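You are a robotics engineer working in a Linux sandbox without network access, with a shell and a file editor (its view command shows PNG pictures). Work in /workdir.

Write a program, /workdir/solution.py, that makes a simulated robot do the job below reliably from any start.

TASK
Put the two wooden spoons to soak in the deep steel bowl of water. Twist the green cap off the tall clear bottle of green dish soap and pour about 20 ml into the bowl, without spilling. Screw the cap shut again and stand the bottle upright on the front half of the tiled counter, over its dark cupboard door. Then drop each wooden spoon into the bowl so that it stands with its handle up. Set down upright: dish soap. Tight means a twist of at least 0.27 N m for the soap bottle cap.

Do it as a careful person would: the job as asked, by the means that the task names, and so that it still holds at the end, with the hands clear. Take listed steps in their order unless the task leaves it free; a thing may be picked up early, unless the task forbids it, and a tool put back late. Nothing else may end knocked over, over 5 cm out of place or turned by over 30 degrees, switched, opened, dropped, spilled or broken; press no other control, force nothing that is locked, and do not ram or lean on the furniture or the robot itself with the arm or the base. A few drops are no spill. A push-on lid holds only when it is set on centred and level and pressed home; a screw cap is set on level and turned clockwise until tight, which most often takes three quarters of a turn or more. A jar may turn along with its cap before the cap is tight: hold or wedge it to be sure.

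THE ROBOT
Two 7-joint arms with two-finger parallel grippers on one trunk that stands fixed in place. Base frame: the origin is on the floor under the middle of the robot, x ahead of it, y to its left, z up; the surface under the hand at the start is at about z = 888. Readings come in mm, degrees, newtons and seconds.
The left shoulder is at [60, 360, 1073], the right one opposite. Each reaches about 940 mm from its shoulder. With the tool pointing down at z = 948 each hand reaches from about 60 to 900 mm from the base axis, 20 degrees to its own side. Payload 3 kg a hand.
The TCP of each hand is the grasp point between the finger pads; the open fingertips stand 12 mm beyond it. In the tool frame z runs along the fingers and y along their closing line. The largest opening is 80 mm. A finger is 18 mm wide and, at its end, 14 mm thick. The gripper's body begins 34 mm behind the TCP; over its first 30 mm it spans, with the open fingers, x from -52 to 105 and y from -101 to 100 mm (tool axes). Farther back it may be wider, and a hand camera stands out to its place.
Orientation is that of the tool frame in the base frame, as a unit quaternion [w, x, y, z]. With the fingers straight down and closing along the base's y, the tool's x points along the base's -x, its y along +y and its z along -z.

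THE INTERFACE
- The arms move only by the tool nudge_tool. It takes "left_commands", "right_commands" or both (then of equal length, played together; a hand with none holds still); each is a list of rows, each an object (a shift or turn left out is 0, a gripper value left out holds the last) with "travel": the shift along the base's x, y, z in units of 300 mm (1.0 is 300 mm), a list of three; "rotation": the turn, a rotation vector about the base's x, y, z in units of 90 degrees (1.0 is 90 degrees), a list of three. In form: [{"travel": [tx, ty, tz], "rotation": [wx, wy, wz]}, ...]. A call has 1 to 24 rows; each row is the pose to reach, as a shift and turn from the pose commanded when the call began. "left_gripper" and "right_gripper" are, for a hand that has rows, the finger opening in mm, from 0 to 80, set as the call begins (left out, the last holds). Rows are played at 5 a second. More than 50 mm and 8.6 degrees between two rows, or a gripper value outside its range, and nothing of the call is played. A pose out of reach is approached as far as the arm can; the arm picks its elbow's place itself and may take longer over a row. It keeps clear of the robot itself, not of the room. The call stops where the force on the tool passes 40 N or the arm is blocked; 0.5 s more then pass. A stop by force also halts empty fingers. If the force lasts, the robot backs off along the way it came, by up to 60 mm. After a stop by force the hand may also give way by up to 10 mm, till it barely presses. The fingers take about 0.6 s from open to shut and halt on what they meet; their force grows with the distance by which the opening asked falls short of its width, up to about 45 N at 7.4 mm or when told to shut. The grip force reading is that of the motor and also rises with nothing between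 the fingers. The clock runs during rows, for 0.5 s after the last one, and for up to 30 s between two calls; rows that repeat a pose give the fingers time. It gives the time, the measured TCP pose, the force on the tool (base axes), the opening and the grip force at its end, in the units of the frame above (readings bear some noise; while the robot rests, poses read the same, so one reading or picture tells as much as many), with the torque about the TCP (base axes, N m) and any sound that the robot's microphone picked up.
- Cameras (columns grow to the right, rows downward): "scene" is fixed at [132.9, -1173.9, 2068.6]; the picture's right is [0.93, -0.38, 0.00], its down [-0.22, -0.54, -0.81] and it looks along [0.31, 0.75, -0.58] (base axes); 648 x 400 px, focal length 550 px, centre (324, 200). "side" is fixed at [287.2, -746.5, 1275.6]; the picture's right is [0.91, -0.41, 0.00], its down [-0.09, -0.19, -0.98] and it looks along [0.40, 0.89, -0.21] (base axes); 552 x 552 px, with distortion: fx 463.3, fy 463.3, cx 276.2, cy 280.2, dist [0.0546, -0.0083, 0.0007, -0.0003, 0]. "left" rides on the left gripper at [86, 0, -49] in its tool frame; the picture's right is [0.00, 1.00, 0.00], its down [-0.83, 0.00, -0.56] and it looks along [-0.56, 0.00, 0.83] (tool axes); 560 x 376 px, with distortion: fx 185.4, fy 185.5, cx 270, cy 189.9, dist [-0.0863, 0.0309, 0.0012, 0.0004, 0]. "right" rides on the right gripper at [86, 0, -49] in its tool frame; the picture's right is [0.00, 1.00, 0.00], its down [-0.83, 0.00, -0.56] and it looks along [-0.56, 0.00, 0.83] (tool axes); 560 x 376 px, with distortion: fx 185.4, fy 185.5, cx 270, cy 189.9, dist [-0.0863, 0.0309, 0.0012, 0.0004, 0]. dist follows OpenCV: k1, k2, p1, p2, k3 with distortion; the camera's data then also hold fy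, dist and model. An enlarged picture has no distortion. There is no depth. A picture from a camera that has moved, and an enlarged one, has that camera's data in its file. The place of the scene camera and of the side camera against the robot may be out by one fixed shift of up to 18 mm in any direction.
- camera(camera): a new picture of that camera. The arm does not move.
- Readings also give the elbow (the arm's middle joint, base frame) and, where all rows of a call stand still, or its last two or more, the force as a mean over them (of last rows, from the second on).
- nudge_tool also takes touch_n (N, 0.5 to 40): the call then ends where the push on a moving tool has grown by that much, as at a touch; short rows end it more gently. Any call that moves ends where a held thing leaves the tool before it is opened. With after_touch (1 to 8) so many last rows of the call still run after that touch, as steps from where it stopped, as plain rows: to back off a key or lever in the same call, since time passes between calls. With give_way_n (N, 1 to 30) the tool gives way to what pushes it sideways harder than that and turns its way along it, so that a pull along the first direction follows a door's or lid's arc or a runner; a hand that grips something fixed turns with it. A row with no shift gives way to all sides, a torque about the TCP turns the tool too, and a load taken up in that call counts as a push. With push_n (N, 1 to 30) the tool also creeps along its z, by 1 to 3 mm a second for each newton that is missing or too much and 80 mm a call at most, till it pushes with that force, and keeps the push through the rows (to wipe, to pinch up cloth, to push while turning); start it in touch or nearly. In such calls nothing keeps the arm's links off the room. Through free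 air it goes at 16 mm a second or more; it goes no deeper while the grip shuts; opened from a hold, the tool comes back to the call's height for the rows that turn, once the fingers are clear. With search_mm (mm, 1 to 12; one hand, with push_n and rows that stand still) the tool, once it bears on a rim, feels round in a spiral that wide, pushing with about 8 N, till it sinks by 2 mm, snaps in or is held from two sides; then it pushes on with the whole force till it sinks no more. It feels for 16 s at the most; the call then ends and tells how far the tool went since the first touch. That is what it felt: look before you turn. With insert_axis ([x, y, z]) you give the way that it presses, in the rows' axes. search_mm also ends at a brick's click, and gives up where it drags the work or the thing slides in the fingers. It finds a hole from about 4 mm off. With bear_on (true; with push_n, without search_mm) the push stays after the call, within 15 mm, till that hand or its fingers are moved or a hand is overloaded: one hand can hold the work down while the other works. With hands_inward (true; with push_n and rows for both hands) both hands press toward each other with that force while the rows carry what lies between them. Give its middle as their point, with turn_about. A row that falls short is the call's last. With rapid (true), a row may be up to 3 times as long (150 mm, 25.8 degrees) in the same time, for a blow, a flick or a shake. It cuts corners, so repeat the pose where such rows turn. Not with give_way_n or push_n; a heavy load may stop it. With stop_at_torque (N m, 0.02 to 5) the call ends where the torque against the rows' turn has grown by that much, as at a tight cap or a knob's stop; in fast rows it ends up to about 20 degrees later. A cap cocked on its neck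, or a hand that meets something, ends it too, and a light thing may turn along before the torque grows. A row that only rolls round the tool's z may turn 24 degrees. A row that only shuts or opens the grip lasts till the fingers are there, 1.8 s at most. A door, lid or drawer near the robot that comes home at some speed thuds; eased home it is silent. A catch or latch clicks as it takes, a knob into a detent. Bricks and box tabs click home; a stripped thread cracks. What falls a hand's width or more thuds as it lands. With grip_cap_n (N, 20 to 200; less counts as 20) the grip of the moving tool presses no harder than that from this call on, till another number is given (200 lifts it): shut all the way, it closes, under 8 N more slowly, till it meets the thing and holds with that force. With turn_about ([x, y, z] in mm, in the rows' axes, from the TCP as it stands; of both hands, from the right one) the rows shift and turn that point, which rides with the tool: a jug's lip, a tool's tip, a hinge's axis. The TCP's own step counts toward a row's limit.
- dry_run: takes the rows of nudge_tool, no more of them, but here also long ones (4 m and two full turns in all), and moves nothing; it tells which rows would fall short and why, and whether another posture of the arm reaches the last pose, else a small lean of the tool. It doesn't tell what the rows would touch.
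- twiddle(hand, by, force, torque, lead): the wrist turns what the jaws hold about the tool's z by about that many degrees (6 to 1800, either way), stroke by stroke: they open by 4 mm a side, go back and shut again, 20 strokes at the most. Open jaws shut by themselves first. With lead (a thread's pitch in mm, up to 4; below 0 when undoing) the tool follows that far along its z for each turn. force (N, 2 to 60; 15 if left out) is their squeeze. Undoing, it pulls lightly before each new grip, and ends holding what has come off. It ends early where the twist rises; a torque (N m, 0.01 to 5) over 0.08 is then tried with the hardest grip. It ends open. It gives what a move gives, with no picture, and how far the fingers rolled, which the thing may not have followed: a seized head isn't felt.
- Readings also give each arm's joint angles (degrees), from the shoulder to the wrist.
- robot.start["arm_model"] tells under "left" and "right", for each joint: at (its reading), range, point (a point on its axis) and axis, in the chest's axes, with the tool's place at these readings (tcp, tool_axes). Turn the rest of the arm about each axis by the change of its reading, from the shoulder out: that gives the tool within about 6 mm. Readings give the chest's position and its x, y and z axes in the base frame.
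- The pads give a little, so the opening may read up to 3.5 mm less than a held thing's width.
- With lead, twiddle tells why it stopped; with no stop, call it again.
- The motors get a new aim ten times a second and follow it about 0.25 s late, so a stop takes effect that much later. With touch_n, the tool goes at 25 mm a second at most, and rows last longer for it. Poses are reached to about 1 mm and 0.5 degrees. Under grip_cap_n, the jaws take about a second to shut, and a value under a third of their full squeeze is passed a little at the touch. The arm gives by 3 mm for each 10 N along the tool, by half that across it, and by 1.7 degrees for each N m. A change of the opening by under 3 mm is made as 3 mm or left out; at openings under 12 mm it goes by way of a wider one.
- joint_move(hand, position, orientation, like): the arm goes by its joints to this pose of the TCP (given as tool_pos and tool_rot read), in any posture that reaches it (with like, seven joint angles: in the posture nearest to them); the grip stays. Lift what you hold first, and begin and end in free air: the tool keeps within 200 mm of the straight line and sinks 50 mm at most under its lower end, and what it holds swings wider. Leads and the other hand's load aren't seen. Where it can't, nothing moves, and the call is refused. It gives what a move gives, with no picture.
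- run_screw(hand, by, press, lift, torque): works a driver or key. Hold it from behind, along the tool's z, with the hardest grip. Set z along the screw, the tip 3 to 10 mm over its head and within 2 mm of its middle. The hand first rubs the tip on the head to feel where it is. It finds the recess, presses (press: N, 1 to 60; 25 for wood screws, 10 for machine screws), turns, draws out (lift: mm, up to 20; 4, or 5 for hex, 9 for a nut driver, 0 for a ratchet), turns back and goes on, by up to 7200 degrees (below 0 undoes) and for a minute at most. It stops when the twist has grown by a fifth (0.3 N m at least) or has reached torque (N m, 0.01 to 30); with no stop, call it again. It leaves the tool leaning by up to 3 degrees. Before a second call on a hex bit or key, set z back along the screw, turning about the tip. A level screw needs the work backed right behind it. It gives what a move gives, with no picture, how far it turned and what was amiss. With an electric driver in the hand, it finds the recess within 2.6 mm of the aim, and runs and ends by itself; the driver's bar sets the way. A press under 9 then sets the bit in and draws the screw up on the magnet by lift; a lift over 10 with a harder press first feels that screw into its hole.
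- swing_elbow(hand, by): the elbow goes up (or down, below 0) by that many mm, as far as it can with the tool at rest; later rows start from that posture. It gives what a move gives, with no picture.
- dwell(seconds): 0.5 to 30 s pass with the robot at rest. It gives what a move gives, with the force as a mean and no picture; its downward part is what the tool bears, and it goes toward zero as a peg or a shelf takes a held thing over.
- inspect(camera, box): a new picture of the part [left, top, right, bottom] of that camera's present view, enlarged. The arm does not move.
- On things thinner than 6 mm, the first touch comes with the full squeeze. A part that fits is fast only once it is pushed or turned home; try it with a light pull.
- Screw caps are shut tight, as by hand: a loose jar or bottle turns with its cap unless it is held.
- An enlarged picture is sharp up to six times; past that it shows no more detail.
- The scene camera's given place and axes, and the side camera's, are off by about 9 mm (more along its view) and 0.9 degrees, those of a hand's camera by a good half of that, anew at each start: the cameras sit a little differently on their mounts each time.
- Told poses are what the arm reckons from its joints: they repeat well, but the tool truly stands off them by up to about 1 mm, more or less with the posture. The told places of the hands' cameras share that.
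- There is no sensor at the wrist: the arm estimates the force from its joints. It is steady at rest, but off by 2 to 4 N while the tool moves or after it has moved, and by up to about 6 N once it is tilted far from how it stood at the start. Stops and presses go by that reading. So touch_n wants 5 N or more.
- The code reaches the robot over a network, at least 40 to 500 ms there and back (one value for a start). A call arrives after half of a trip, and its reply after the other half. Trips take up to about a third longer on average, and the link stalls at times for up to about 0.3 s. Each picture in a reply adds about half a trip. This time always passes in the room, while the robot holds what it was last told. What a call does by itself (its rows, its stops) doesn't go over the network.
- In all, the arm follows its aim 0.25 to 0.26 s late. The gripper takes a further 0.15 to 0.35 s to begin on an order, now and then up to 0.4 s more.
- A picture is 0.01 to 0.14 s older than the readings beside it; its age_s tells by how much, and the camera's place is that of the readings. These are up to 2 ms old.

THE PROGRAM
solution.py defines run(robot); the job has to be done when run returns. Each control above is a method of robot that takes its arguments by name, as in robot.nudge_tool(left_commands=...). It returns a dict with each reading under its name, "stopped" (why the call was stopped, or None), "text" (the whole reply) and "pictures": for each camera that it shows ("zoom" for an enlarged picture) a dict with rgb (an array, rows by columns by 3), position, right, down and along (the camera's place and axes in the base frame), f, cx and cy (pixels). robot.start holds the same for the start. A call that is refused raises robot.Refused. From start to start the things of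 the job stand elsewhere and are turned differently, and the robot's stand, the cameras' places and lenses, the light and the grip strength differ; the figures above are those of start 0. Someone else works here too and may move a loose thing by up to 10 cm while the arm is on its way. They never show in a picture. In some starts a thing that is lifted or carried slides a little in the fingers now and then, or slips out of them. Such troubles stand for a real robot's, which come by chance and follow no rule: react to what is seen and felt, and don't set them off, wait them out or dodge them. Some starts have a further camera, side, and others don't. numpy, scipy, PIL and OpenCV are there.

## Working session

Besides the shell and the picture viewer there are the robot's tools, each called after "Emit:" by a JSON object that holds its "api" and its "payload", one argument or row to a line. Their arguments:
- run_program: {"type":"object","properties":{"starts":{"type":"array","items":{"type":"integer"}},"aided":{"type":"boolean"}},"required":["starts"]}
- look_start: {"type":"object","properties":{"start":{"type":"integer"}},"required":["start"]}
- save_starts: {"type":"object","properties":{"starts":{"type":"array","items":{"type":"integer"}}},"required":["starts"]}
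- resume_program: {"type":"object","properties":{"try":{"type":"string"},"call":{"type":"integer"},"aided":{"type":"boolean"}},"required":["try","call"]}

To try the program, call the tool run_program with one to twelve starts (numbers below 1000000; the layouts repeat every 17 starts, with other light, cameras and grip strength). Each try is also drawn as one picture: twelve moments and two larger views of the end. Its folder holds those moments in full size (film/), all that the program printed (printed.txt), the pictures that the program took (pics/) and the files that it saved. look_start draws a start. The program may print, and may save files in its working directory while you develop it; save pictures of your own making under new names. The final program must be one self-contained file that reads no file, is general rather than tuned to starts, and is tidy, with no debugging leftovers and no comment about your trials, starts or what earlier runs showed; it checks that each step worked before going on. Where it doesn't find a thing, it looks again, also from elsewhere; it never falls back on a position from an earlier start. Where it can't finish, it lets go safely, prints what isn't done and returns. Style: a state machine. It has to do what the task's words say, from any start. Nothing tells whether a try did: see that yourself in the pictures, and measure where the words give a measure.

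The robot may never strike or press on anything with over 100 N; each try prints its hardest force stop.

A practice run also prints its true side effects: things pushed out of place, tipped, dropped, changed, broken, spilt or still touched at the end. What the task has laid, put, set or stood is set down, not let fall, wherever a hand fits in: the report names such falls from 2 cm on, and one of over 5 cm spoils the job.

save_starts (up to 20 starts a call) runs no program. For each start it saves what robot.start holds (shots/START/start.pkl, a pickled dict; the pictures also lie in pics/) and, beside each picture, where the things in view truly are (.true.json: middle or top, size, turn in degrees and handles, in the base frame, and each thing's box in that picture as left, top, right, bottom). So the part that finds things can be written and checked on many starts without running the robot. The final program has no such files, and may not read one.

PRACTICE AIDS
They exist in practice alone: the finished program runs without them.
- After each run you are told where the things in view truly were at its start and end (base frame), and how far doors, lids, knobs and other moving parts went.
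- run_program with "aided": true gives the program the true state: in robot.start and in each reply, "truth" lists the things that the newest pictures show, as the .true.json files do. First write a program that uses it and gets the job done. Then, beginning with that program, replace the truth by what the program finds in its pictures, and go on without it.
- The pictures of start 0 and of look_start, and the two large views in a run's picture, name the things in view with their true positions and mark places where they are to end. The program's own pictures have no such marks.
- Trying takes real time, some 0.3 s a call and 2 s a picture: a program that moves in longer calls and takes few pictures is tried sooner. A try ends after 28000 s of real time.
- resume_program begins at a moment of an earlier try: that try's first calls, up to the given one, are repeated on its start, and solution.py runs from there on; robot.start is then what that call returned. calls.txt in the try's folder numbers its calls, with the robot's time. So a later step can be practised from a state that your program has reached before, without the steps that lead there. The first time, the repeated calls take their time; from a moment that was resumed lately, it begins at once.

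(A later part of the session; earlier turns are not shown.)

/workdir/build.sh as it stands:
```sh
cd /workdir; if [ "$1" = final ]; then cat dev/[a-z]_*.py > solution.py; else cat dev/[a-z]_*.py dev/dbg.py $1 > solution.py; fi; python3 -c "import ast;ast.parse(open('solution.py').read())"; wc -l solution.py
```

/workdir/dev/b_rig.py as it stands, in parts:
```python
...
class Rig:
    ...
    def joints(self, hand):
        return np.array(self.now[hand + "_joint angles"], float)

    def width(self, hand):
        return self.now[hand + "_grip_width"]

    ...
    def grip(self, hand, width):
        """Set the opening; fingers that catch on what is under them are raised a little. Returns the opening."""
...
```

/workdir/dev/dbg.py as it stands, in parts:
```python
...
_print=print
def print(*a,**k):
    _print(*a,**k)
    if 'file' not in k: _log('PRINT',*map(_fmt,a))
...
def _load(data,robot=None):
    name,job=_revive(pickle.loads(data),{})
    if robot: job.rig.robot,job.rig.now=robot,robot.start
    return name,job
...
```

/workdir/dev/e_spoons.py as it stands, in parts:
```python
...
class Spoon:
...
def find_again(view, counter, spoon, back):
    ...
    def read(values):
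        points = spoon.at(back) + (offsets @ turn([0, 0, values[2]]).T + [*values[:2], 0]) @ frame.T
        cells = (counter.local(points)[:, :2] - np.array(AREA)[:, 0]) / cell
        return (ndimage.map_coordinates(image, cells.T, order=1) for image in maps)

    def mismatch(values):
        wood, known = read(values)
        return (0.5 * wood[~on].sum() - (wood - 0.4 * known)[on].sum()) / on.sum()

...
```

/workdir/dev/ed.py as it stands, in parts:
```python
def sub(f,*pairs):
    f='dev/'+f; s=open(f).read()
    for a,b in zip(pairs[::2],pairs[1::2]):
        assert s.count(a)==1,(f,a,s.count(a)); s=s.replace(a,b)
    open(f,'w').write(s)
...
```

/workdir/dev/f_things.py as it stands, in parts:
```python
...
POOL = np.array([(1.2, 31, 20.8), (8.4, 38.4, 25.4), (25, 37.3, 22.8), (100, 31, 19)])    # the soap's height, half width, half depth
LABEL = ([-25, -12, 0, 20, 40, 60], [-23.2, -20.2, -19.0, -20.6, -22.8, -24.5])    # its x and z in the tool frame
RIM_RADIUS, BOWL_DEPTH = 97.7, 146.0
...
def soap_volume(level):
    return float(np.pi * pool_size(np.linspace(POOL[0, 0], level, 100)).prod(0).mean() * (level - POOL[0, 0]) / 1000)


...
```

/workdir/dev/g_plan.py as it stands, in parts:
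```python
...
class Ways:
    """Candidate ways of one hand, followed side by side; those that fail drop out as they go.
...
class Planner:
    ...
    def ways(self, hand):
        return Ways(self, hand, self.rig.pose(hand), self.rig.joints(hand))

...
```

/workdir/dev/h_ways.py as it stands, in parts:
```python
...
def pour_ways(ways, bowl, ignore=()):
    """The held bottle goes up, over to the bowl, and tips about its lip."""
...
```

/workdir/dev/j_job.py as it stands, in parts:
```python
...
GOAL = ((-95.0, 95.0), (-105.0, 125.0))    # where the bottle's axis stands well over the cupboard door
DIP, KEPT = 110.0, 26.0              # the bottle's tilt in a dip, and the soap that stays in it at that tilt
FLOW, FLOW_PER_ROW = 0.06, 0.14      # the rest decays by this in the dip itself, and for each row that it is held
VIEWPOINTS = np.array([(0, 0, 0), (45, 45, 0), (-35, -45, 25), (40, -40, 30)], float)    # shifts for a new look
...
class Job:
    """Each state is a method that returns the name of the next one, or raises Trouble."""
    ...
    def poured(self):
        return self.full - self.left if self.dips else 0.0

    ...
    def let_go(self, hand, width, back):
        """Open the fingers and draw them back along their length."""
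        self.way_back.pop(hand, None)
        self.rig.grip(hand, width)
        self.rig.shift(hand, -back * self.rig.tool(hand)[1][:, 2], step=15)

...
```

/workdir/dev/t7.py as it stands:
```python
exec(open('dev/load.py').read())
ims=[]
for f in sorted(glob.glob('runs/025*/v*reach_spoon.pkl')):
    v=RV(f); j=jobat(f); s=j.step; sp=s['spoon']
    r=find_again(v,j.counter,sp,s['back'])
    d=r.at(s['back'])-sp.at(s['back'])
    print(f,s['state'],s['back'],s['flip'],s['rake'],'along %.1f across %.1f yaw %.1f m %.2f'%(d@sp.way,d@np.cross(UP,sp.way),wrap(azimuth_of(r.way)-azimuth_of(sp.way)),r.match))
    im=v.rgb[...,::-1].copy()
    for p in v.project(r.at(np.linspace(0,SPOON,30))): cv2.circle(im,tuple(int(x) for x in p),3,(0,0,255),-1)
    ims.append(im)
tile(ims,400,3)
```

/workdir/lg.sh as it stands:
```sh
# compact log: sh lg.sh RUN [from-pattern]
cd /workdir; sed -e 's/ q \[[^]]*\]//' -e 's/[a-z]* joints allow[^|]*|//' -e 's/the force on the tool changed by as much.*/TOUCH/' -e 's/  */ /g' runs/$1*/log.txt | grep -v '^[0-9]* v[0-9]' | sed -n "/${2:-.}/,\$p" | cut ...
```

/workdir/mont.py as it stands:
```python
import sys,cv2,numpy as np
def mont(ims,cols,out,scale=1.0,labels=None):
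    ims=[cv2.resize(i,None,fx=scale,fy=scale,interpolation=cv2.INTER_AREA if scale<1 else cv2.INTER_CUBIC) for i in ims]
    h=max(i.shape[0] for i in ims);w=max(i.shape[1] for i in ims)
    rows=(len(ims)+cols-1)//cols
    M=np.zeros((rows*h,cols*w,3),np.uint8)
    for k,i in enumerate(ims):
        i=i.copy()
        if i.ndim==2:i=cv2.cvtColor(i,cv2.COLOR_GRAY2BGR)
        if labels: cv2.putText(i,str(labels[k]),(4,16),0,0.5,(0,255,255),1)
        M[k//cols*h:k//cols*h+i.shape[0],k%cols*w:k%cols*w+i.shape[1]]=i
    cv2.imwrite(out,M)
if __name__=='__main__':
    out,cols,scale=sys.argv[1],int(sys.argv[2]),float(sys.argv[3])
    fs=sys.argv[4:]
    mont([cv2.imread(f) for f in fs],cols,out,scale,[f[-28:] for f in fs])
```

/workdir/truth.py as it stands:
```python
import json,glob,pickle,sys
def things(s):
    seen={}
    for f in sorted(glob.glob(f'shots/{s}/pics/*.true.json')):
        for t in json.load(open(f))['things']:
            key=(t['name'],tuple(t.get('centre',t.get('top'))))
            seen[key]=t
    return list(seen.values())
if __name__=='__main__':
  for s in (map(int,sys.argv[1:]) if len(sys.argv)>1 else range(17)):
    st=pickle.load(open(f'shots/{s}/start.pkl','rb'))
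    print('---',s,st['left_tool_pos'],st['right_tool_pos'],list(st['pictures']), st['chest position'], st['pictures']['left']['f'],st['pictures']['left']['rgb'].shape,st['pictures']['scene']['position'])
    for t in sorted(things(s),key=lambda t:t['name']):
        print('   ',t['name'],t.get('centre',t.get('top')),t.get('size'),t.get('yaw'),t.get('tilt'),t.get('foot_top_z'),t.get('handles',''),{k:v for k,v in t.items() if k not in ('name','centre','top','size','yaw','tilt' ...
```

View /workdir/v/st.png

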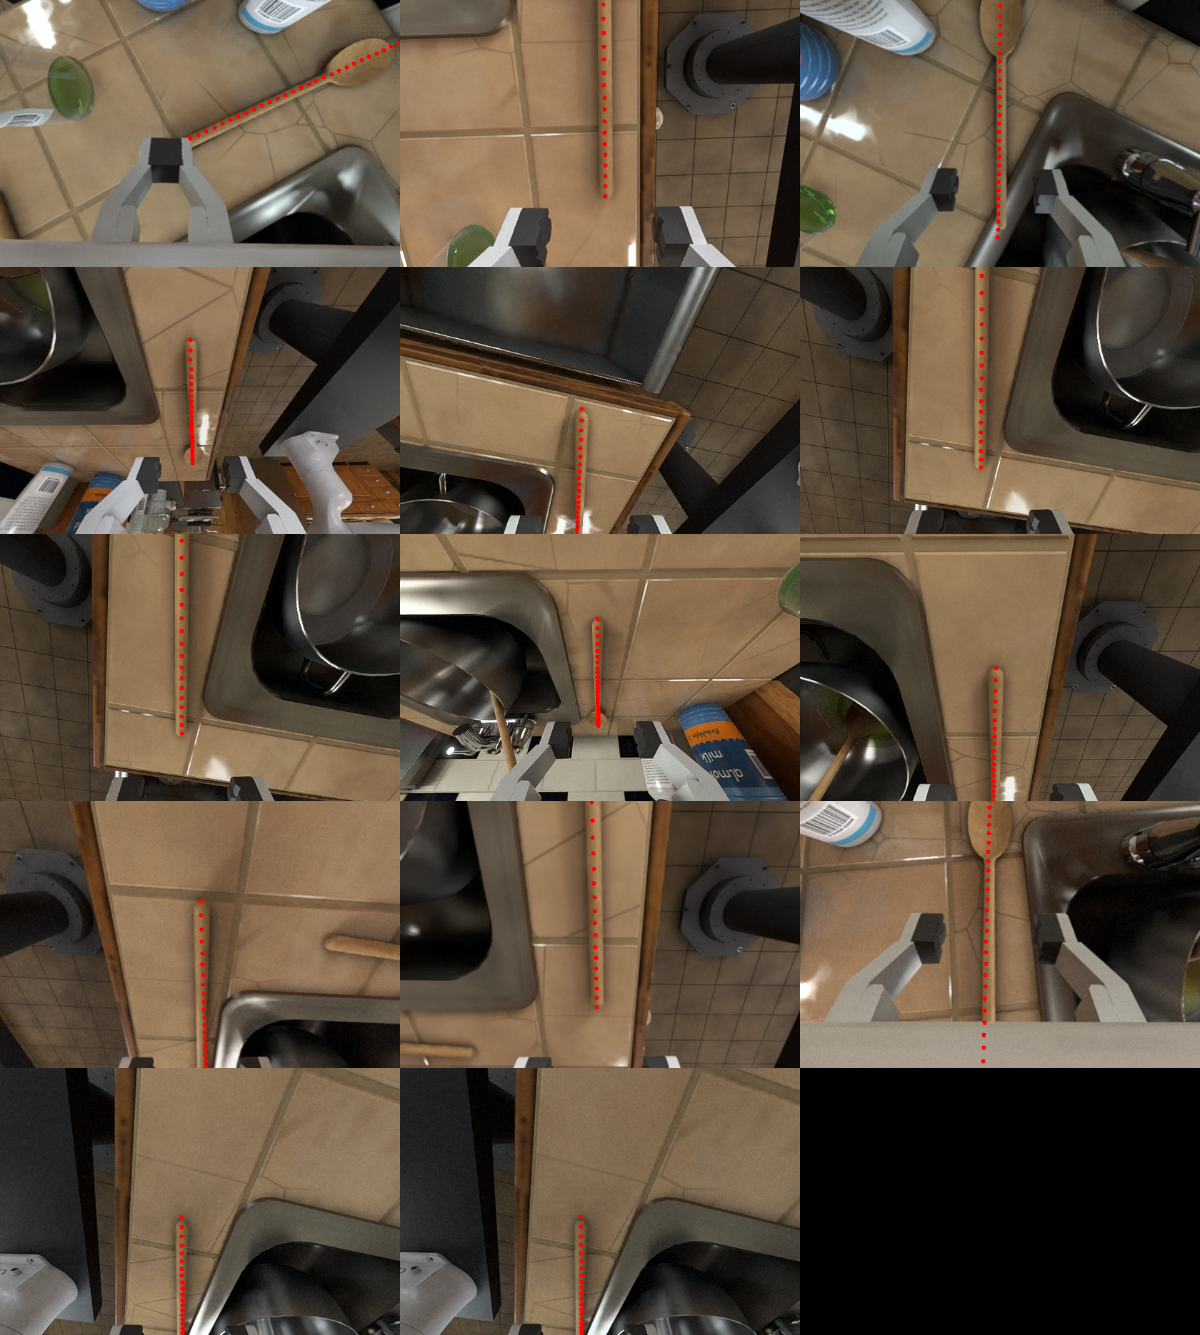

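```bash
cd /workdir && python3 - <<'E'
exec(open('dev/ed.py').read())
sub('e_spoons.py',"(wood - 0.4 * known)[on].sum()) / on.sum()","(wood - 0.4 * known)[on].sum()) / on.sum() + abs(values[0]) / 2500")
E
python3 dev/t7.py; cat dev/ed.py
```

```text
runs/025_start0/v118_l_reach_spoon.pkl nudge_spoon 280 -1 40 along 0.1 across 3.1 yaw -1.2 m 0.69
runs/025_start0/v136_r_reach_spoon.pkl soak_spoon 255 -1 22 along 1.0 across -1.3 yaw 0.9 m 0.81
runs/025_start0/v160_l_reach_spoon.pkl shift_spoon 180 -1 30 along 0.3 across -2.0 yaw -0.6 m 0.77
runs/025_start0/v183_r_reach_spoon.pkl soak_spoon 255 1 12 along 0.0 across -1.4 yaw -0.2 m 0.70
runs/025_start3/v116_r_reach_spoon.pkl soak_spoon 275 1 0 along -0.1 across 1.0 yaw -1.0 m 0.80
runs/025_start3/v134_r_reach_spoon.pkl soak_spoon 275 -1 12 along 0.1 across -0.8 yaw 0.6 m 0.74
runs/025_start3/v158_r_reach_spoon.pkl soak_spoon 275 -1 12 along 2.2 across -0.8 yaw 0.6 m 0.76
runs/025_start3/v182_r_reach_spoon.pkl shift_spoon 275 1 15 along -1.2 across -1.5 yaw 1.0 m 0.89
runs/025_start3/v203_r_reach_spoon.pkl soak_spoon 275 1 0 along 1.1 across -1.4 yaw -0.1 m 0.79
runs/025_start4/v117_l_reach_spoon.pkl shift_spoon 230 1 0 along 1.2 across 5.5 yaw 2.4 m 0.67
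runs/025_start4/v138_r_reach_spoon.pkl soak_spoon 275 -1 12 along 2.1 across 2.2 yaw 0.8 m 0.82
runs/025_start4/v161_l_reach_spoon.pkl shift_spoon 135 -1 45 along 6.8 across 4.8 yaw -0.8 m 0.72
runs/025_start6/v143_l_reach_spoon.pkl soak_spoon 275 1 0 along 0.2 across -2.4 yaw 0.4 m 0.63
runs/025_start6/v167_l_reach_spoon.pkl soak_spoon 275 1 0 along 0.7 across -2.0 yaw 0.1 m 0.63
def sub(f,*pairs):
    f='dev/'+f; s=open(f).read()
    for a,b in zip(pairs[::2],pairs[1::2]):
        assert s.count(a)==1,(f,a,s.count(a)); s=s.replace(a,b)
    open(f,'w').write(s)
def cut(f,start,end,new):
    f='dev/'+f; s=open(f).read(); a=s.index(start); b=s.index(end,a) if end else len(s); open(f,'w').write(s[:a]+new+s[b:])
```

```bash
cd /workdir && python3 - <<'E'
import numpy as np
from scipy import optimize
D=np.array([(55.4,0,2.7),(52.8,4,12.7),(40.1,8,12.8),(55.4,6,16.9),(55.4,6,16.6),(55.9,6,19.4),(55.5,4,14.8),(40.7,0,1.2)])
f=lambda p:(D[:,0]-p[0])*(1-np.exp(-p[1]-p[2]*D[:,1]))-D[:,2]
r=optimize.least_squares(f,[23,.06,.14]);print(r.x,r.fun.round(1))
E
cat > /tmp/spill.py <<'E'
_pw=pour_ways
_pour=Job.pour
def pour(self):
    global pour_pose
    pp=pour_pose
    pour_pose=lambda lip,yaw,tilt: pp(lip+np.array([-40,235,0])*(tilt>70),yaw,tilt)
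    try: return _pour(self)
    finally: pour_pose=pp
Job.pour=pour
def stop(self):
    print('full',self.full,'left',self.left,'poured',self.poured()); return None
Job.stand_bottle=stop
E
grep -n "ml" runs/025_start0/printed.txt; sh lg.sh 025_start0 | grep -n -A3 -B3 find_soap | head -60
```

```text
[17.94679397  0.07340473  0.09579968] [-0.   0.1 -0.2  1.   1.3 -1.3 -1.   0.4]
3:Done, with 19 ml of soap.
76-60 t106 nudge l [ 544.1 280.2 1006.5 -16.9 20. ] F [1.5 1.6 1. ] w 30.4 
77- truth ('le cap', ([546, 280, 1005], -71, 20))
78-61 t109 dwell r {'seconds': 1.5} [656.6 238.2 987.6 -96.9 -89.9] F [-0.4 -2.9 -4.2] w 38.9 
79: find_soap (60.99, 0.41) 0.1s
80-63 t110 nudge l [ 544. 280.4 1027. -17.4 20.1] F [2.7 1.9 1.9] w 30.4 
81- truth ('le cap', ([545, 280, 1025], -72, 20))
82-64 t112 dwell r {'seconds': 1.5} [656.6 238.2 987.6 -96.9 -89.9] F [ 0.8 -3.9 -4.4] w 38.9 
83: find_soap (60.95, 0.40) 0.1s
84-66 t113 nudge l [ 544.1 280.7 1045.8 -16.9 19.6] F [ 2.1 0.8 -0.2] w 30.4 
85- truth ('le cap', ([546, 280, 1044], -71, 20))
86-67 t116 dwell r {'seconds': 1.5} [656.7 238.1 987.6 -96.9 -89.9] F [-0.7 -3.4 -3.5] w 38.9 
87- truth ('le cap', ([545, 280, 1044], -71, 20))
88: find_soap (62.03, 0.39) 0.0s
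89-===== pour 68
90-69 t120 nudge r [ 644.6 -272.1 1054.4 -70.1 -44.2] F [ 0.6 -0.2 -2.3] w 38.9 
91- truth ('bottle', ([636, -247, 1072], 109, 46))
--
110-80 t139 nudge l [ 544.3 280.1 1006.3 -16.9 20.1] F [2.6 0.4 1.3] w 30.4 
111- truth ('le cap', ([546, 280, 1005], -71, 20))
112-81 t141 dwell r {'seconds': 1.5} [657.3 237.2 987.7 -97. -90. ] F [1.7 0. 1.6] w 38.9 
113: find_soap (42.44, 0.39) 0.0s
114-===== close_bottle 82
115-83 t146 nudge l [ 657.8 245.6 1210.4 84.4 -0.2] F [1.9 1.9 0.1] w 30.4 
116- truth ('le cap', ([658, 246, 1209], 32, 0))
```

```bash
cd /workdir && python3 - <<'E'
exec(open('dev/ed.py').read())
sub('j_job.py',"DIP, KEPT = 110.0, 26.0 ","DIP, KEPT = 110.0, 18.0 ","FLOW, FLOW_PER_ROW = 0.06, 0.14  ","FLOW, FLOW_PER_ROW = 0.07, 0.097 ")
E
sh build.sh /tmp/spill.py
```

```text
1756 solution.py
```

Emit:
{"api": "run_program", "payload": {
  "starts": [7,8,9,10],
  "aided": true
}}

```text
start 7: the program ran to its end; ended at 178 s after 95 calls; force stops 0; side effects: spilled 22 ml or g; something was spilt; picture: runs/026_start7/film.png
truly, at the start (base frame, mm): dish soap bottle middle [642.0, 167.0, 1019.0], turned 137.0 degrees; mixer bowl middle [738.0, -238.0, 835.0], turned -90.0 degrees; tiled counter top [630.0, 150.0, 888.0], turned -90.0 degrees; wooden spoon middle [533.0, -175.0, 896.0], turned 70.0 degrees; wooden spoon middle [823.0, 0.0, 896.0], turned 178.0 degrees; soap bottle cap middle [642.0, 167.0, 1148.0], turned 137.0 degrees; bottle cap middle [821.0, 268.0, 1118.0], turned -90.0 degrees; almond milk bottle middle [821.0, 268.0, 1000.0], turned -90.0 degrees; hand soap pump middle [973.0, 223.0, 1157.0], slid to -0.0 (shut 0.0, open 13.0)
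truly, at the end (base frame, mm): dish soap bottle middle [659.0, 200.0, 1019.0], turned 78.0 degrees; mixer bowl middle [738.0, -238.0, 835.0], turned -90.0 degrees; tiled counter top [630.0, 150.0, 888.0], turned -90.0 degrees; wooden spoon middle [533.0, -175.0, 896.0], turned 70.0 degrees; wooden spoon middle [823.0, 0.0, 896.0], turned 178.0 degrees; soap bottle cap middle [659.0, 200.0, 1148.0], turned 118.0 degrees; bottle cap middle [821.0, 268.0, 1118.0], turned -90.0 degrees; almond milk bottle middle [821.0, 268.0, 1000.0], turned -90.0 degrees; hand gel bottle middle [908.0, 164.0, 980.0], turned -50.0 degrees; hand soap pump middle [973.0, 223.0, 1157.0], slid to -0.0 (shut 0.0, open 13.0); hand sink hot tap middle [879.0, -160.0, 947.0], turned to 0.0 degrees (shut 0.0, open 90.0); hand soap bottle middle [974.0, 228.0, 1008.0], turned 170.0 degrees; bottle brush middle [974.0, 298.0, 1052.0], turned -90.0 degrees; small jar middle [974.0, 298.0, 953.0], turned -90.0 degrees; hand sink cold tap middle [879.0, -264.0, 947.0], turned to 0.0 degrees (shut 0.0, open 90.0)
truly, parts that move: hand soap pump slides from 0 (shut) to 13 (open) mm: -0 at the start, -0 to -0 on the way, -0 at the end; hand sink cold tap turns from 0 (shut) to 90 (open) degrees: 0 at the start, 0 to 0 on the way, 0 at the end; hand sink hot tap turns from 0 (shut) to 90 (open) degrees: 0 at the start, 0 to 0 on the way, 0 at the end
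full 56.028408346670275 left 35.311472668881464 poured 20.71693567778881

start 8: the program ran to its end; ended at 188 s after 98 calls; force stops 0; side effects: spilled 23 ml or g; something was spilt; picture: runs/026_start8/film.png
truly, at the start (base frame, mm): dish soap bottle middle [644.0, 173.0, 1019.0], turned 130.0 degrees; mixer bowl middle [788.0, -237.0, 835.0], turned -90.0 degrees; tiled counter top [680.0, 150.0, 888.0], turned -90.0 degrees; wooden spoon middle [556.0, -164.0, 896.0], turned 91.0 degrees; wooden spoon middle [815.0, 63.0, 896.0], turned -114.0 degrees; soap bottle cap middle [644.0, 173.0, 1148.0], turned 131.0 degrees; microwave timer dial middle [720.0, 607.0, 1397.0], turned to 0.0 degrees (shut 0.0, open 300.0)
truly, at the end (base frame, mm): dish soap bottle middle [657.0, 238.0, 1019.0], turned 91.0 degrees; mixer bowl middle [788.0, -237.0, 835.0], turned -90.0 degrees; tiled counter top [680.0, 150.0, 888.0], turned -90.0 degrees; wooden spoon middle [556.0, -164.0, 896.0], turned 91.0 degrees; wooden spoon middle [815.0, 63.0, 896.0], turned -113.0 degrees; soap bottle cap middle [657.0, 238.0, 1148.0], turned 129.0 degrees; bottle cap middle [901.0, 268.0, 1118.0], turned -90.0 degrees; almond milk bottle middle [901.0, 268.0, 1000.0], turned -90.0 degrees; hand gel bottle middle [988.0, 164.0, 980.0], turned -50.0 degrees; hand sink hot tap middle [929.0, -159.0, 947.0], turned to 0.0 degrees (shut 0.0, open 90.0); hand soap pump middle [1053.0, 223.0, 1157.0], slid to -0.0 (shut 0.0, open 13.0); hand soap bottle middle [1054.0, 228.0, 1008.0], turned 170.0 degrees; microwave timer dial middle [720.0, 607.0, 1397.0], turned to 0.0 degrees (shut 0.0, open 300.0); bottle brush middle [1054.0, 298.0, 1052.0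], turned -90.0 degrees; small jar middle [1054.0, 298.0, 953.0], turned -90.0 degrees; small water jug middle [761.0, 568.0, 915.0], turned 60.0 degrees
truly, parts that move: microwave timer dial turns from 0 (shut) to 300 (open) degrees: 0 at the start, 0 to 0 on the way, 0 at the end; hand sink cold tap turns from 0 (shut) to 90 (open) degrees: 0 at the start, 0 to 0 on the way, 0 at the end; hand sink hot tap turns from 0 (shut) to 90 (open) degrees: 0 at the start, 0 to 0 on the way, 0 at the end; hand soap pump slides from 0 (shut) to 13 (open) mm: -0 at the start, -0 to -0 on the way, -0 at the end
full 54.30588431795312 left 32.852749659196675 poured 21.453134658756447

start 9: the program ran to its end; ended at 188 s after 92 calls; force stops 0; side effects: spilled 22 ml or g; something was spilt; picture: runs/026_start9/film.png
truly, at the start (base frame, mm): dish soap bottle middle [634.0, 206.0, 1019.0], turned -97.0 degrees; mixer bowl middle [788.0, -188.0, 835.0], turned -90.0 degrees; tiled counter top [680.0, 200.0, 888.0], turned -90.0 degrees; wooden spoon middle [548.0, -85.0, 896.0], turned -89.0 degrees; wooden spoon middle [924.0, 62.0, 896.0], turned -177.0 degrees; soap bottle cap middle [634.0, 206.0, 1148.0], turned -97.0 degrees; bottle cap middle [906.0, 318.0, 1118.0], turned -90.0 degrees
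truly, at the end (base frame, mm): dish soap bottle middle [672.0, 292.0, 1019.0], turned 90.0 degrees; mixer bowl middle [788.0, -188.0, 835.0], turned -90.0 degrees; tiled counter top [680.0, 200.0, 888.0], turned -90.0 degrees; wooden spoon middle [548.0, -85.0, 896.0], turned -89.0 degrees; wooden spoon middle [924.0, 62.0, 896.0], turned -177.0 degrees; soap bottle cap middle [672.0, 292.0, 1148.0], turned 129.0 degrees; bottle cap middle [906.0, 318.0, 1118.0], turned -90.0 degrees; almond milk bottle middle [906.0, 318.0, 1000.0], turned -90.0 degrees; hand gel bottle middle [993.0, 214.0, 980.0], turned -50.0 degrees; hand sink hot tap middle [929.0, -110.0, 947.0], turned to 0.0 degrees (shut 0.0, open 90.0); hand soap pump middle [1058.0, 273.0, 1157.0], slid to -0.0 (shut 0.0, open 13.0); hand soap bottle middle [1059.0, 278.0, 1008.0], turned 170.0 degrees; bottle brush middle [1059.0, 348.0, 1052.0], turned -90.0 degrees; small jar middle [1059.0, 348.0, 953.0], turned -90.0 degrees; small water jug middle [761.0, 618.0, 915.0], turned 60.0 degrees
truly, parts that move: hand sink cold tap turns from 0 (shut) to 90 (open) degrees: 0 at the start, 0 to 0 on the way, 0 at the end; hand sink hot tap turns from 0 (shut) to 90 (open) degrees: 0 at the start, 0 to 0 on the way, 0 at the end; hand soap pump slides from 0 (shut) to 13 (open) mm: -0 at the start, -0 to -0 on the way, -0 at the end
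full 55.36299148213892 left 35.21815582627685 poured 20.144835655862074

start 10: the program ran to its end; ended at 218 s after 143 calls; force stops 0; side effects: none; picture: runs/026_start10/film.png
truly, at the start (base frame, mm): dish soap bottle middle [652.0, 267.0, 1019.0], turned 147.0 degrees; mixer bowl middle [738.0, -137.0, 835.0], turned -90.0 degrees; tiled counter top [630.0, 250.0, 888.0], turned -90.0 degrees; wooden spoon middle [539.0, 33.0, 896.0], turned 71.0 degrees; wooden spoon middle [822.0, 131.0, 896.0], turned -176.0 degrees; soap bottle cap middle [652.0, 267.0, 1148.0], turned 147.0 degrees
truly, at the end (base frame, mm): dish soap bottle middle [665.0, 282.0, 1019.0], turned 84.0 degrees; mixer bowl middle [738.0, -137.0, 835.0], turned -90.0 degrees; tiled counter top [630.0, 250.0, 888.0], turned -90.0 degrees; wooden spoon middle [539.0, 33.0, 896.0], turned 71.0 degrees; wooden spoon middle [822.0, 131.0, 896.0], turned -176.0 degrees; soap bottle cap middle [665.0, 282.0, 1148.0], turned 123.0 degrees
truly, parts that move: hand sink cold tap turns from 0 (shut) to 90 (open) degrees: 0 at the start, 0 to 0 on the way, 0 at the end; hand sink hot tap turns from 0 (shut) to 90 (open) degrees: 0 at the start, 0 to 0 on the way, 0 at the end; hand soap pump slides from 0 (shut) to 13 (open) mm: -0 at the start, -0 to -0 on the way, -0 at the end
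pour: the bottle can't be brought over the bowl
pour: the bottle can't be brought over the bowl
pour: the bottle can't be brought over the bowl
pour: the bottle can't be brought over the bowl
pour: the bottle can't be brought over the bowl
Not done: pouring 20 ml of soap; standing both spoons in the bowl
```

```bash
cd /workdir; sh lg.sh 026_start10 plan_work 150 | grep -v truth | head -70; for s in 7 8 9; do sh lg.sh 026_start$s | grep -E "PRINT|find_soap|find_cap" | tr '\n' ';' | cut -c1-900; echo; done
```

```text
 plan_work ([664.1 281.7 888. ], 80) 1.4s
===== place_bottle 25
26 t29 nudge l [ 653.8 276.2 1224.7 -45. 0. ] F [ 1.3 -0.9 -0.3] w 80.0 
 find_cap ([651.2 266.9 888. ], 0.88) 0.0s
 find_yaw (-36.06, 0.87) 0.2s
 find_front 143.94 0.0s
29 t31 nudge l {'left_gripper': 70.0} [ 650.4 266.5 1180.2 -45. -0.2] F [0.7 0.2 0.3] w 69.9 
30 t33 nudge l {'touch_n': 8} [ 651.3 266.9 1149.9 -44.9 0.2] F [-0.7 -0.1 0.2] w 69.9 
 find_cap ([649.2 268.2 888. ], 0.59) 0.0s
32 t35 nudge l {'left_gripper': 0.0} [ 651.4 266.9 1149.9 -44.9 0.2] F [-0.6 -0.1 0.1] w 30.8 
33 t36 nudge l [ 651.6 267. 1161.8 -44.9 -0.1] F [-0.2 0.5 -1.1] w 30.8 
34 t39 nudge l [ 663.8 281.6 1161.8 -108.7 0.3] F [-0.3 -0.5 -1.5] w 30.8 
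35 t41 nudge l {'touch_n': 6} [ 664.8 281.9 1150. -109. 0.1] F [-0.1 0.1 -0.6] w 30.8 
36 t42 nudge l {'left_gripper': 70.0} [ 664.4 281.6 1148.8 -109. 0.1] F [-0.2 -0.3 -0.9] w 69.9 
37 t44 nudge l [ 664.7 282.1 1218.9 -109. 0.1] F [ 0.6 -0.4 -0.6] w 69.9 
38 t47 nudge l [ 664.5 281.3 1225.8 -45.1 -0.2] F [ 0. -0.1 0. ] w 69.9 
 find_cap ([665.1 281.7 888. ], 0.91) 0.0s
 find_yaw (83.17, 0.80) 0.2s
 find_front 443.17 0.0s
===== hold_bottle 40
41 t51 nudge r {'right_gripper': 80.0} [ 638.3 53.7 1118.8 -96.7 -49.9] F [ 0.7 0.2 -0.8] w 80.0 
42 t54 nudge r [655.2 197.6 987.2 -96.9 -90.1] F [0.8 0.9 1.6] w 80.0 
 find_cap ([665.1 281.7 888. ], 0.89) 0.0s
44 t56 nudge r [663.4 273.8 987.9 -96.9 -90.1] F [1.2 2.6 0.1] w 80.0 
 find_cap ([665.4 281.7 888. ], 0.90) 0.0s
46 t58 nudge r {'right_gripper': 0.0} [663.4 273.6 988. -96.9 -90.1] F [1. 2.3 0.4] w 38.6 
===== open_bottle 46
47 t59 nudge l [ 665.3 282. 1225.1 -45. -0. ] F [0.1 0.1 0.2] w 69.9 
 find_cap ([663.1 282.2 888. ], 0.88) 0.0s
49 t61 nudge l {'left_gripper': 70.0} [ 663.3 282.2 1180.5 -45. -0. ] F [-0.1 0.5 -0.4] w 69.9 
50 t63 nudge l {'touch_n': 8} [ 662.8 281.8 1149.4 -45. 0.1] F [ 0.9 0.2 -0.1] w 69.9 
 find_cap ([661.9 283.2 888. ], 0.59) 0.0s
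52 t65 nudge l {'left_gripper': 0.0} [ 662.9 281.8 1149.7 -45. 0.1] F [1.5 0.6 0. ] w 30.6 
53 t87 twidd l {'by': -720, 'force': 45, 'torque': 1.0, 'lead': -3.3} [ 662.8 281.9 1157.9 84.9 0.1] F [1.2 0.2 1.3] w 30.6 fingers rolled: -310.0 | s
55 t89 nudge l {'touch_n': 9} [ 663.2 282. 1178.2 84.9 0.1] F [ 0.4 -1.1 0.6] w 30.6 
56 t94 nudge l [ 550.8 315.8 1059.5 -16.7 14.6] F [1.7 0.1 1.4] w 30.6 
57 t95 nudge l [ 551.6 316.6 1006.1 -16.8 19.6] F [ 1.4 0.9 -0.5] w 30.6 
===== gauge_soap 57
58 t96 nudge l [ 551.3 315.8 1006.2 -16.8 20. ] F [ 1.3 1. -0.6] w 30.6 
59 t98 dwell r {'seconds': 1.5} [663.5 274.2 988.3 -97.1 -90. ] F [0.5 1.4 0.4] w 38.6 
 find_soap (55.38, 0.16) 0.0s
61 t99 nudge l [ 550.8 316.8 1026.3 -16.7 20. ] F [ 0.6 1.3 -0.3] w 30.6 
62 t101 dwell r {'seconds': 1.5} [663.5 274.2 988.3 -97. -89.9] F [0.8 1.1 0. ] w 38.6 
 find_soap (55.46, 0.18) 0.0s
64 t102 nudge l [ 551.4 315.9 1046.7 -16.8 20. ] F [ 1.8 0.2 -0.7] w 30.6 
65 t104 dwell r {'seconds': 1.5} [663.6 274.1 988.3 -97. -90.1] F [1.2 1.1 0.2] w 38.6 
 find_soap (56.14, 0.21) 0.0s
===== pour 66
PRINT pour: the bottle can't be brought over the bowl
===== bring_back 66
67 t106 nudge r [ 664.4 273.6 1013.6 -97.1 -90. ] F [ 0.5 1. -1. ] w 38.6 
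 label ([-0.5 0. 0.2], -0.09, 0.97) 0.2s
69 t108 nudge r {'touch_n': 6} [664.3 273.7 988.4 -96.5 -90. ] F [0.2 0.7 3.7] w 38.6 stopped in row 8 (right hand): TOUCH
 label ([-0.5 0.2 0.5], -0.10, 0.98) 0.1s
===== gauge_soap 70
71 t110 nudge l [ 551.3 316.3 1006.6 -16.8 20. ] F [ 1. 0.2 -1. ] w 30.6 
72 t112 dwell r {'seconds': 1.5} [664.3 273.6 988.4 -96.5 -90. ] F [0.1 0.5 3. ] w 38.6 
 find_soap (55.59, 0.16) 0.0s
74 t113 nudge l [ 551.3 316.3 1025.9 -16.7 20. ] F [ 1. -0.2 0. ] w 30.6 
75 t115 dwell r {'seconds': 1.5} [664.3 273.6 988.4 -96.5 -90. ] F [0. 0.5 2.7] w 38.6 
 find_soap (55.75, 0.19) 0.0s
77 t116 nudge l [ 551.6 316.2 1046.7 -16.8 20. ] F [ 0.9 -0.7 -1.2] w 30.6 
78 t118 dwell r {'seconds': 1.5} [664.3 273.6 988.4 -96.4 -90. ] F [0. 0.6 2.4] w 38.6 
 find_soap (56.24, 0.20) 0.0s
===== pour 79
PRINT pour: the bottle can't be brought over the bowl
===== bring_back 79
80 t119 nudge r [ 664.4 273.5 1013.6 -97. -90. ] F [ 0.4 1.7 -1.2] w 38.6 
 label ([-0.3 0.3 0.2], -0.02, 0.98) 0.1s
82 t122 nudge r {'touch_n': 6} [664.4 273.6 988.1 -97.1 -90. ] F [-0.4 1.2 3.6] w 38.6 
 find_cap ([641.6 166.7 888. ], 0.92) 0.0s; find_cap ([640.1 168.7 888. ], 0.73) 0.0s; find_cap ([659.1 199.5 888. ], 0.91) 0.0s; find_cap ([659.3 199.7 888. ], 0.92) 0.0s; find_cap ([659.3 199.7 888. ], 0.92) 0.0s; find_cap ([657.3 200. 888. ], 0.91) 0.0s; find_cap ([656.1 202. 888. ], 0.67) 0.0s; find_soap (56.03, 0.14) 0.0s; find_soap (56.00, 0.15) 0.0s; find_soap (56.45, 0.19) 0.0s; find_soap (35.31, 0.22) 0.0s;PRINT full 56.03 left 35.31 poured 20.72;

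 find_cap ([642.8 172.2 888. ], 0.97) 0.0s; find_cap ([641.8 174. 888. ], 0.67) 0.0s; find_cap ([657.4 238.2 888. ], 0.89) 0.0s; find_cap ([657.4 238.4 888. ], 0.88) 0.0s; find_cap ([657.7 238.2 888. ], 0.88) 0.0s; find_cap ([655.7 238.4 888. ], 0.85) 0.0s; find_cap ([654.7 239.9 888. ], 0.64) 0.0s; find_soap (54.31, 0.19) 0.0s; find_soap (54.45, 0.20) 0.0s; find_soap (54.27, 0.20) 0.0s; find_soap (32.91, 0.23) 0.0s; find_soap (32.85, 0.24) 0.0s; find_soap (32.82, 0.27) 0.0s;PRINT full 54.31 left 32.85 poured 21.45;

 find_cap ([633.1 205.5 888. ], 0.80) 0.0s; find_cap ([634.1 205.5 888. ], 0.82) 0.0s; find_cap ([632.1 204. 888. ], 0.80) 0.0s; find_cap ([667. 292.2 888. ], 0.86) 0.0s; find_cap ([667. 292.2 888. ], 0.86) 0.0s; find_cap ([667. 292.2 888. ], 0.88) 0.0s; find_cap ([663. 292.7 888. ], 0.86) 0.0s; find_cap ([661.5 294.7 888. ], 0.61) 0.0s; find_soap (55.36, 0.18) 0.1s; find_soap (55.30, 0.20) 0.0s; find_soap (55.69, 0.22) 0.0s; find_soap (35.22, 0.22) 0.0s;PRINT full 55.36 left 35.22 poured 20.14;
```

```bash
cd /workdir && cat > dev/t8.py <<'E'
exec(open('dev/load.py').read())
name,j=_load(open(sys.argv[1],'rb').read())
go=Ways.go
def go2(self,name,poses,**k):
    n=len(self); go(self,name,poses,**k); _print(name,n,'->',len(self),self['merit'][:8].round(2) if len(self) else '')
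Ways.go=go2
_print(j.rig.joints('right'),j.rig.joints('left'),j.bowl.centre)
for ig in ((),('other hand',),('furniture',)):
    _print(ig); w=j.planner.ways('right'); pour_ways(w,j.bowl,ig)
E
python3 dev/t8.py runs/026_start10/state_066.pkl; sh lg.sh 026_start9 hold_bottle 150 | grep -v "le cap\|dwell\|find_soap"| head -70
```

```text
[ 28.8  57.1  19.2  66.2 108.4  44.2  43.3] [  9.7 -15.4  -5.1 145.9   5.6  29.9 -16.7] [ 734.7 -130.1  911.7]
()
lifted 5 -> 5 [1. 1. 1. 1. 1.]
away 5 -> 5 [1. 1. 1. 1. 1.]
near 5 -> 5 [1. 1. 1. 1. 1.]
ready 5 -> 5 [0.7 1.  1.  1.  0.6]
level 5 -> 5 [0.2 0.8 1.  1.  0.6]
tipped 5 -> 4 [0.2 0.8 1.  0.6]
('other hand',)
lifted 5 -> 5 [1. 1. 1. 1. 1.]
away 5 -> 5 [1. 1. 1. 1. 1.]
near 5 -> 5 [1. 1. 1. 1. 1.]
ready 5 -> 5 [0.7 1.  1.  1.  0.6]
level 5 -> 5 [0.2 0.8 1.  1.  0.6]
tipped 5 -> 4 [0.2 0.8 1.  0.6]
('furniture',)
lifted 5 -> 5 [1. 1. 1. 1. 1.]
away 5 -> 5 [1. 1. 1. 1. 1.]
near 5 -> 5 [1. 1. 1. 1. 1.]
ready 5 -> 5 [0.7 1.  1.  1.  0.9]
level 5 -> 5 [0.2 0.8 1.  1.  0.9]
tipped 5 -> 4 [0.2 0.8 1.  0.9]
===== hold_bottle 43
44 t66 nudge r {'right_gripper': 80.0} [ 662.8 62.4 1117.6 -90.9 -50. ] F [ 0.9 -1.7 2.9] w 79.9 
45 t69 nudge r [665.9 206.7 989. -90.9 -90. ] F [-0.2 -1.5 1.4] w 79.9 
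 truth ('bottle', ([1059, 278, 1008], 170, 0))
 find_cap ([667. 292.2 888. ], 0.86) 0.0s
47 t71 nudge r [666.2 284.5 987.2 -90.9 -89.9] F [-0.8 -3.2 0.9] w 79.9 
 find_cap ([667. 292.2 888. ], 0.88) 0.0s
49 t74 nudge r {'right_gripper': 0.0} [666.6 284.2 987.7 -91. -89.9] F [-1. -2.9 1.5] w 38.9 
===== open_bottle 49
50 t75 nudge l [ 667. 292.2 1224.7 -45. -0.1] F [-3.3 -1.7 -0.4] w 69.9 
 find_cap ([663. 292.7 888. ], 0.86) 0.0s
52 t77 nudge l {'left_gripper': 70.0} [ 663.1 292.7 1180.1 -45. 0.3] F [ 0.4 -1.5 1.9] w 69.9 
53 t79 nudge l {'touch_n': 8} [ 662.6 292.7 1150.1 -45. -0. ] F [-0.4 -0.9 -0.2] w 69.9 
 find_cap ([661.5 294.7 888. ], 0.61) 0.0s
55 t81 nudge l {'left_gripper': 0.0} [ 662.9 292.8 1150.2 -45. 0. ] F [ 0.1 -1.6 -1. ] w 30.7 
56 t105 twidd l {'by': -720, 'force': 45, 'torque': 1.0, 'lead': -3.3} [ 665.2 292.9 1159.3 85.1 -0.1] F [-2.7 -1.3 -1.4] w 30.7 fingers rolled: -310.
58 t107 nudge l {'touch_n': 9} [ 665.1 293.2 1178.8 85.1 -0.1] F [-0.2 -1. -1.5] w 30.7 
59 t112 nudge l [ 549.9 314.3 1059.2 -10.8 14.3] F [-1. -1.3 1.6] w 30.7 
60 t113 nudge l [ 550.2 315.6 1007. -11.2 20.1] F [-2.4 -1. -0.8] w 30.7 
===== gauge_soap 60
61 t114 nudge l [ 550.9 314.8 1005.7 -11.2 20. ] F [-1.9 -1. -1.7] w 30.7 
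64 t118 nudge l [ 549.6 314.8 1026.5 -10.6 20.1] F [ 0.8 -1.6 0.6] w 30.7 
67 t122 nudge l [ 550.5 313.9 1046.3 -11.1 19.7] F [-2.5 0.7 0.6] w 30.7 
===== pour 69
70 t129 nudge r [ 674.3 -222.5 1063.3 -79.9 -52.9] F [ 0.9 -0.6 0.1] w 38.9 
71 t131 nudge r [ 668.7 -300.2 1052.2 -80.2 -40. ] F [ 0.6 -1.9 -0.4] w 38.9 
 find_bowl (Bowl[ 784. -180. 910.6][ 8.5 -2.1], 0.67) 0.3s
73 t134 nudge r [ 758.2 -120. 1002.9 -79.7 -9.8] F [1.2 0. 0.6] w 38.9 
 label ([-0.6 0.3 0.3], 0.04, 0.92) 0.2s
75 t138 nudge r [ 758.5 -120. 1004.1 -80.4 -10.1] F [-0.7 -0.2 -1.3] w 38.9 
 truth ('bottle', ([753, -87, 1002], 92, 80))
===== bring_back 75
76 t143 nudge r [ 671.3 168.4 1048.5 -87.8 -84.1] F [-0.8 -2.4 -0.6] w 38.9 
77 t145 nudge r [ 666.4 285. 1014.2 -90.9 -90. ] F [-1.5 -1.7 1.7] w 38.9 
 truth ('bottle', ([665, 293, 1045], 88, 1))
 label ([-0.6 0.3 -0.5], -0.00, 0.98) 1.5s
79 t149 nudge r {'touch_n': 6} [666.8 284.4 987.8 -90.9 -90. ] F [ 0.9 -2.2 2.2] w 38.9 
 truth ('bottle', ([666, 293, 1019], 88, 1))
 label ([-0.2 0.2 0.1], 0.03, 0.98) 0.3s
===== gauge_soap 80
81 t151 nudge l [ 550.6 314.6 1006.1 -11.1 19.6] F [-0.7 -1.8 -0.2] w 30.7 
===== close_bottle 83
84 t158 nudge l [ 667. 292.3 1209.8 85.1 0.5] F [-1.4 -2. -0.2] w 30.7 
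85 t159 nudge l [ 666.9 292.3 1210.7 85.5 -0.2] F [-0.9 -0.5 0.5] w 30.7 
86 t161 nudge l [ 664.3 292.1 1168.7 85.1 -0.2] F [ 0.2 -3.3 1.7] w 30.7 
87 t163 nudge l {'touch_n': 6} [ 664.4 291.7 1153.8 85.1 -0.2] F [-0.9 -3. 1. ] w 30.7 stopped in row 6 (left hand): TOUCH
88 t180 twidd l {'by': 720, 'force': 45, 'torque': 0.6, 'lead': 3.3} [ 665.1 292. 1151.5 227. -0.1] F [-1.9 -0.7 -1.1] w 47.4 fingers rolled: 234.0 | 
89 t182 nudge l {'left_gripper': 70.0} [ 665.1 291.9 1151.5 227. -0.1] F [-1.9 -0.7 -1.1] w 69.6 
90 t184 nudge l [ 664.7 292.5 1220.7 227. -0.2] F [ 1.4 -0.8 -1.3] w 69.6 
91 t186 nudge r {'right_gripper': 80.0} [666.7 284.5 987.7 -90.9 -90. ] F [-0.9 -2.3 1.2] w 79.9 
92 t188 nudge r [665. 184.3 987.5 -90.9 -90. ] F [-0.1 -1.5 0.5] w 79.9 
PRINT full 55.36 left 35.22 poured 20.14
```

```bash
cd /workdir && tail -22 runs/026_start9/log.txt | cut -c1-260; ls runs/026_start9/film
```

```text
81 t151 nudge l  [ 550.6  314.6 1006.1  -11.1   19.6] F [-0.7 -1.8 -0.2] w 30.7 q [5, -11, 1, 149, 4, 23, -10] 
   truth ('le cap', ([551, 315, 1004], -60, 20))
82 t153 dwell r {'seconds': 1.5} [666.7 284.4 987.8 -90.9 -90. ] F [-0.1 -1.4  1.9] w 38.9 q [22, 65, 33, 58, 87, 43, 51] 
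83 v083_l_read_level
    find_soap (35.22, 0.22) 0.0s
===== close_bottle 83
84 t158 nudge l  [ 667.   292.3 1209.8   85.1    0.5] F [-1.4 -2.  -0.2] w 30.7 q [3, 9, 4, 86, -1, 84, 92] 
   truth ('le cap', ([667, 293, 1207], 38, 1))
85 t159 nudge l  [ 666.9  292.3 1210.7   85.5   -0.2] F [-0.9 -0.5  0.5] w 30.7 q [3, 9, 4, 86, 0, 85, 92] 
   truth ('le cap', ([667, 293, 1208], 38, 1))
86 t161 nudge l  [ 664.3  292.1 1168.7   85.1   -0.2] F [ 0.2 -3.3  1.7] w 30.7 q [3, 8, 4, 94, 0, 78, 92] 
   truth ('le cap', ([664, 293, 1166], 37, 1))
87 t163 nudge l {'touch_n': 6} [ 664.4  291.7 1153.8   85.1   -0.2] F [-0.9 -3.   1. ] w 30.7 q [3, 8, 4, 96, 0, 75, 92] left joints allow a turn about the tool's z of: [300.0, -20.0] | stopped in row 6 (left hand): the force on the tool changed by as much as 
   truth ('le cap', ([664, 293, 1151], 37, 0))
88 t180 twidd l {'by': 720, 'force': 45, 'torque': 0.6, 'lead': 3.3} [ 665.1  292.  1151.5  227.    -0.1] F [-1.9 -0.7 -1.1] w 47.4 q [-7, 8, 14, 96, -2, 75, -125] fingers rolled: 234.0 | strokes: 3 | stopped: the twist at the wrist rose to the torque asked fo
   truth ('le cap', ([665, 292, 1148], 126, 1))
89 t182 nudge l {'left_gripper': 70.0} [ 665.1  291.9 1151.5  227.    -0.1] F [-1.9 -0.7 -1.1] w 69.6 q [-7, 8, 14, 96, -2, 75, -125] 
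90 t184 nudge l  [ 664.7  292.5 1220.7  227.    -0.2] F [ 1.4 -0.8 -1.3] w 69.6 q [-6, 9, 14, 85, -2, 86, -125] 
91 t186 nudge r {'right_gripper': 80.0} [666.7 284.5 987.7 -90.9 -90. ] F [-0.9 -2.3  1.2] w 79.9 q [22, 65, 33, 58, 87, 43, 51] 
   truth ('bottle', ([672, 292, 1019], 90, 0)) ('le cap', ([672, 292, 1148], 129, 0))
92 t188 nudge r  [665.  184.3 987.5 -90.9 -90. ] F [-0.1 -1.5  0.5] w 79.9 q [7, 53, 36, 82, 91, 48, 42] 
PRINT full 55.36 left 35.22 poured 20.14
00_0s.png
01_13s.png
02_25s.png
03_39s.png
04_52s.png
05_66s.png
06_72s.png
07_105s.png
08_118s.png
09_138s.png
10_158s.png
11_188s.png
```

```bash
cd /workdir && python3 - <<'E'
import numpy as np
from scipy import optimize
D=np.array([(55.4,0,2.7),(52.8,4,12.7),(40.1,8,12.8),(55.4,6,16.9),(55.4,6,16.6),(55.9,6,19.4),(55.5,4,14.8),(40.7,0,1.2),(56,7,20.7),(54.3,7,21.45),(55.4,7,20.1)])
D[:,[0,2]]*=1.075
f=lambda p:(D[:,0]-p[0])*(1-np.exp(-p[1]-p[2]*D[:,1]))-D[:,2]
r=optimize.least_squares(f,[23,.06,.14]);print(r.x,r.fun.round(1))
E
python3 - <<'E'
exec(open('dev/ed.py').read())
sub('f_things.py',"LABEL = (","SOAP_PER_ML = 930.0                                   # cubic mm within that outline for each ml\nLABEL = (","(level - POOL[0, 0]) / 1000)","(level - POOL[0, 0]) / SOAP_PER_ML)")
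sub('j_job.py',"DIP, KEPT = 110.0, 18.0 ","DIP, KEPT = 110.0, 21.0 ","FLOW, FLOW_PER_ROW = 0.07, 0.097 ","FLOW, FLOW_PER_ROW = 0.07, 0.107 ",
'''        """Open the fingers and draw them back along their length."""
        self.way_back.pop(hand, None)
''','''        """Open the fingers, a little at first, and draw them back along their length."""
        if self.way_back.pop(hand, None) and self.rig.width(hand) + 12 < width:
            self.rig.grip(hand, self.rig.width(hand) + 6)
''')
E
```

```text
[19.04277516  0.06728108  0.0997557 ] [-0.3  0.4  0.2  1.5  1.8 -0.9 -0.8  0.3 -0.2 -2.   0.1]
```

```bash
cd /workdir && python3 - <<'E'
exec(open('dev/ed.py').read())
sub('j_job.py',"DIP, KEPT = 110.0, 21.0 ","DIP, KEPT = 110.0, 19.0 ","FLOW, FLOW_PER_ROW = 0.07, 0.107 ","FLOW, FLOW_PER_ROW = 0.07, 0.1   ")
E
cat > dev/spoononly.py <<'E'
def _skip(self):
    self.dips,self.full,self.left=1,60.,40.
    return "survey"
Job.hold_bottle=_skip
E
sh build.sh dev/spoononly.py
```

```text
1750 solution.py
```

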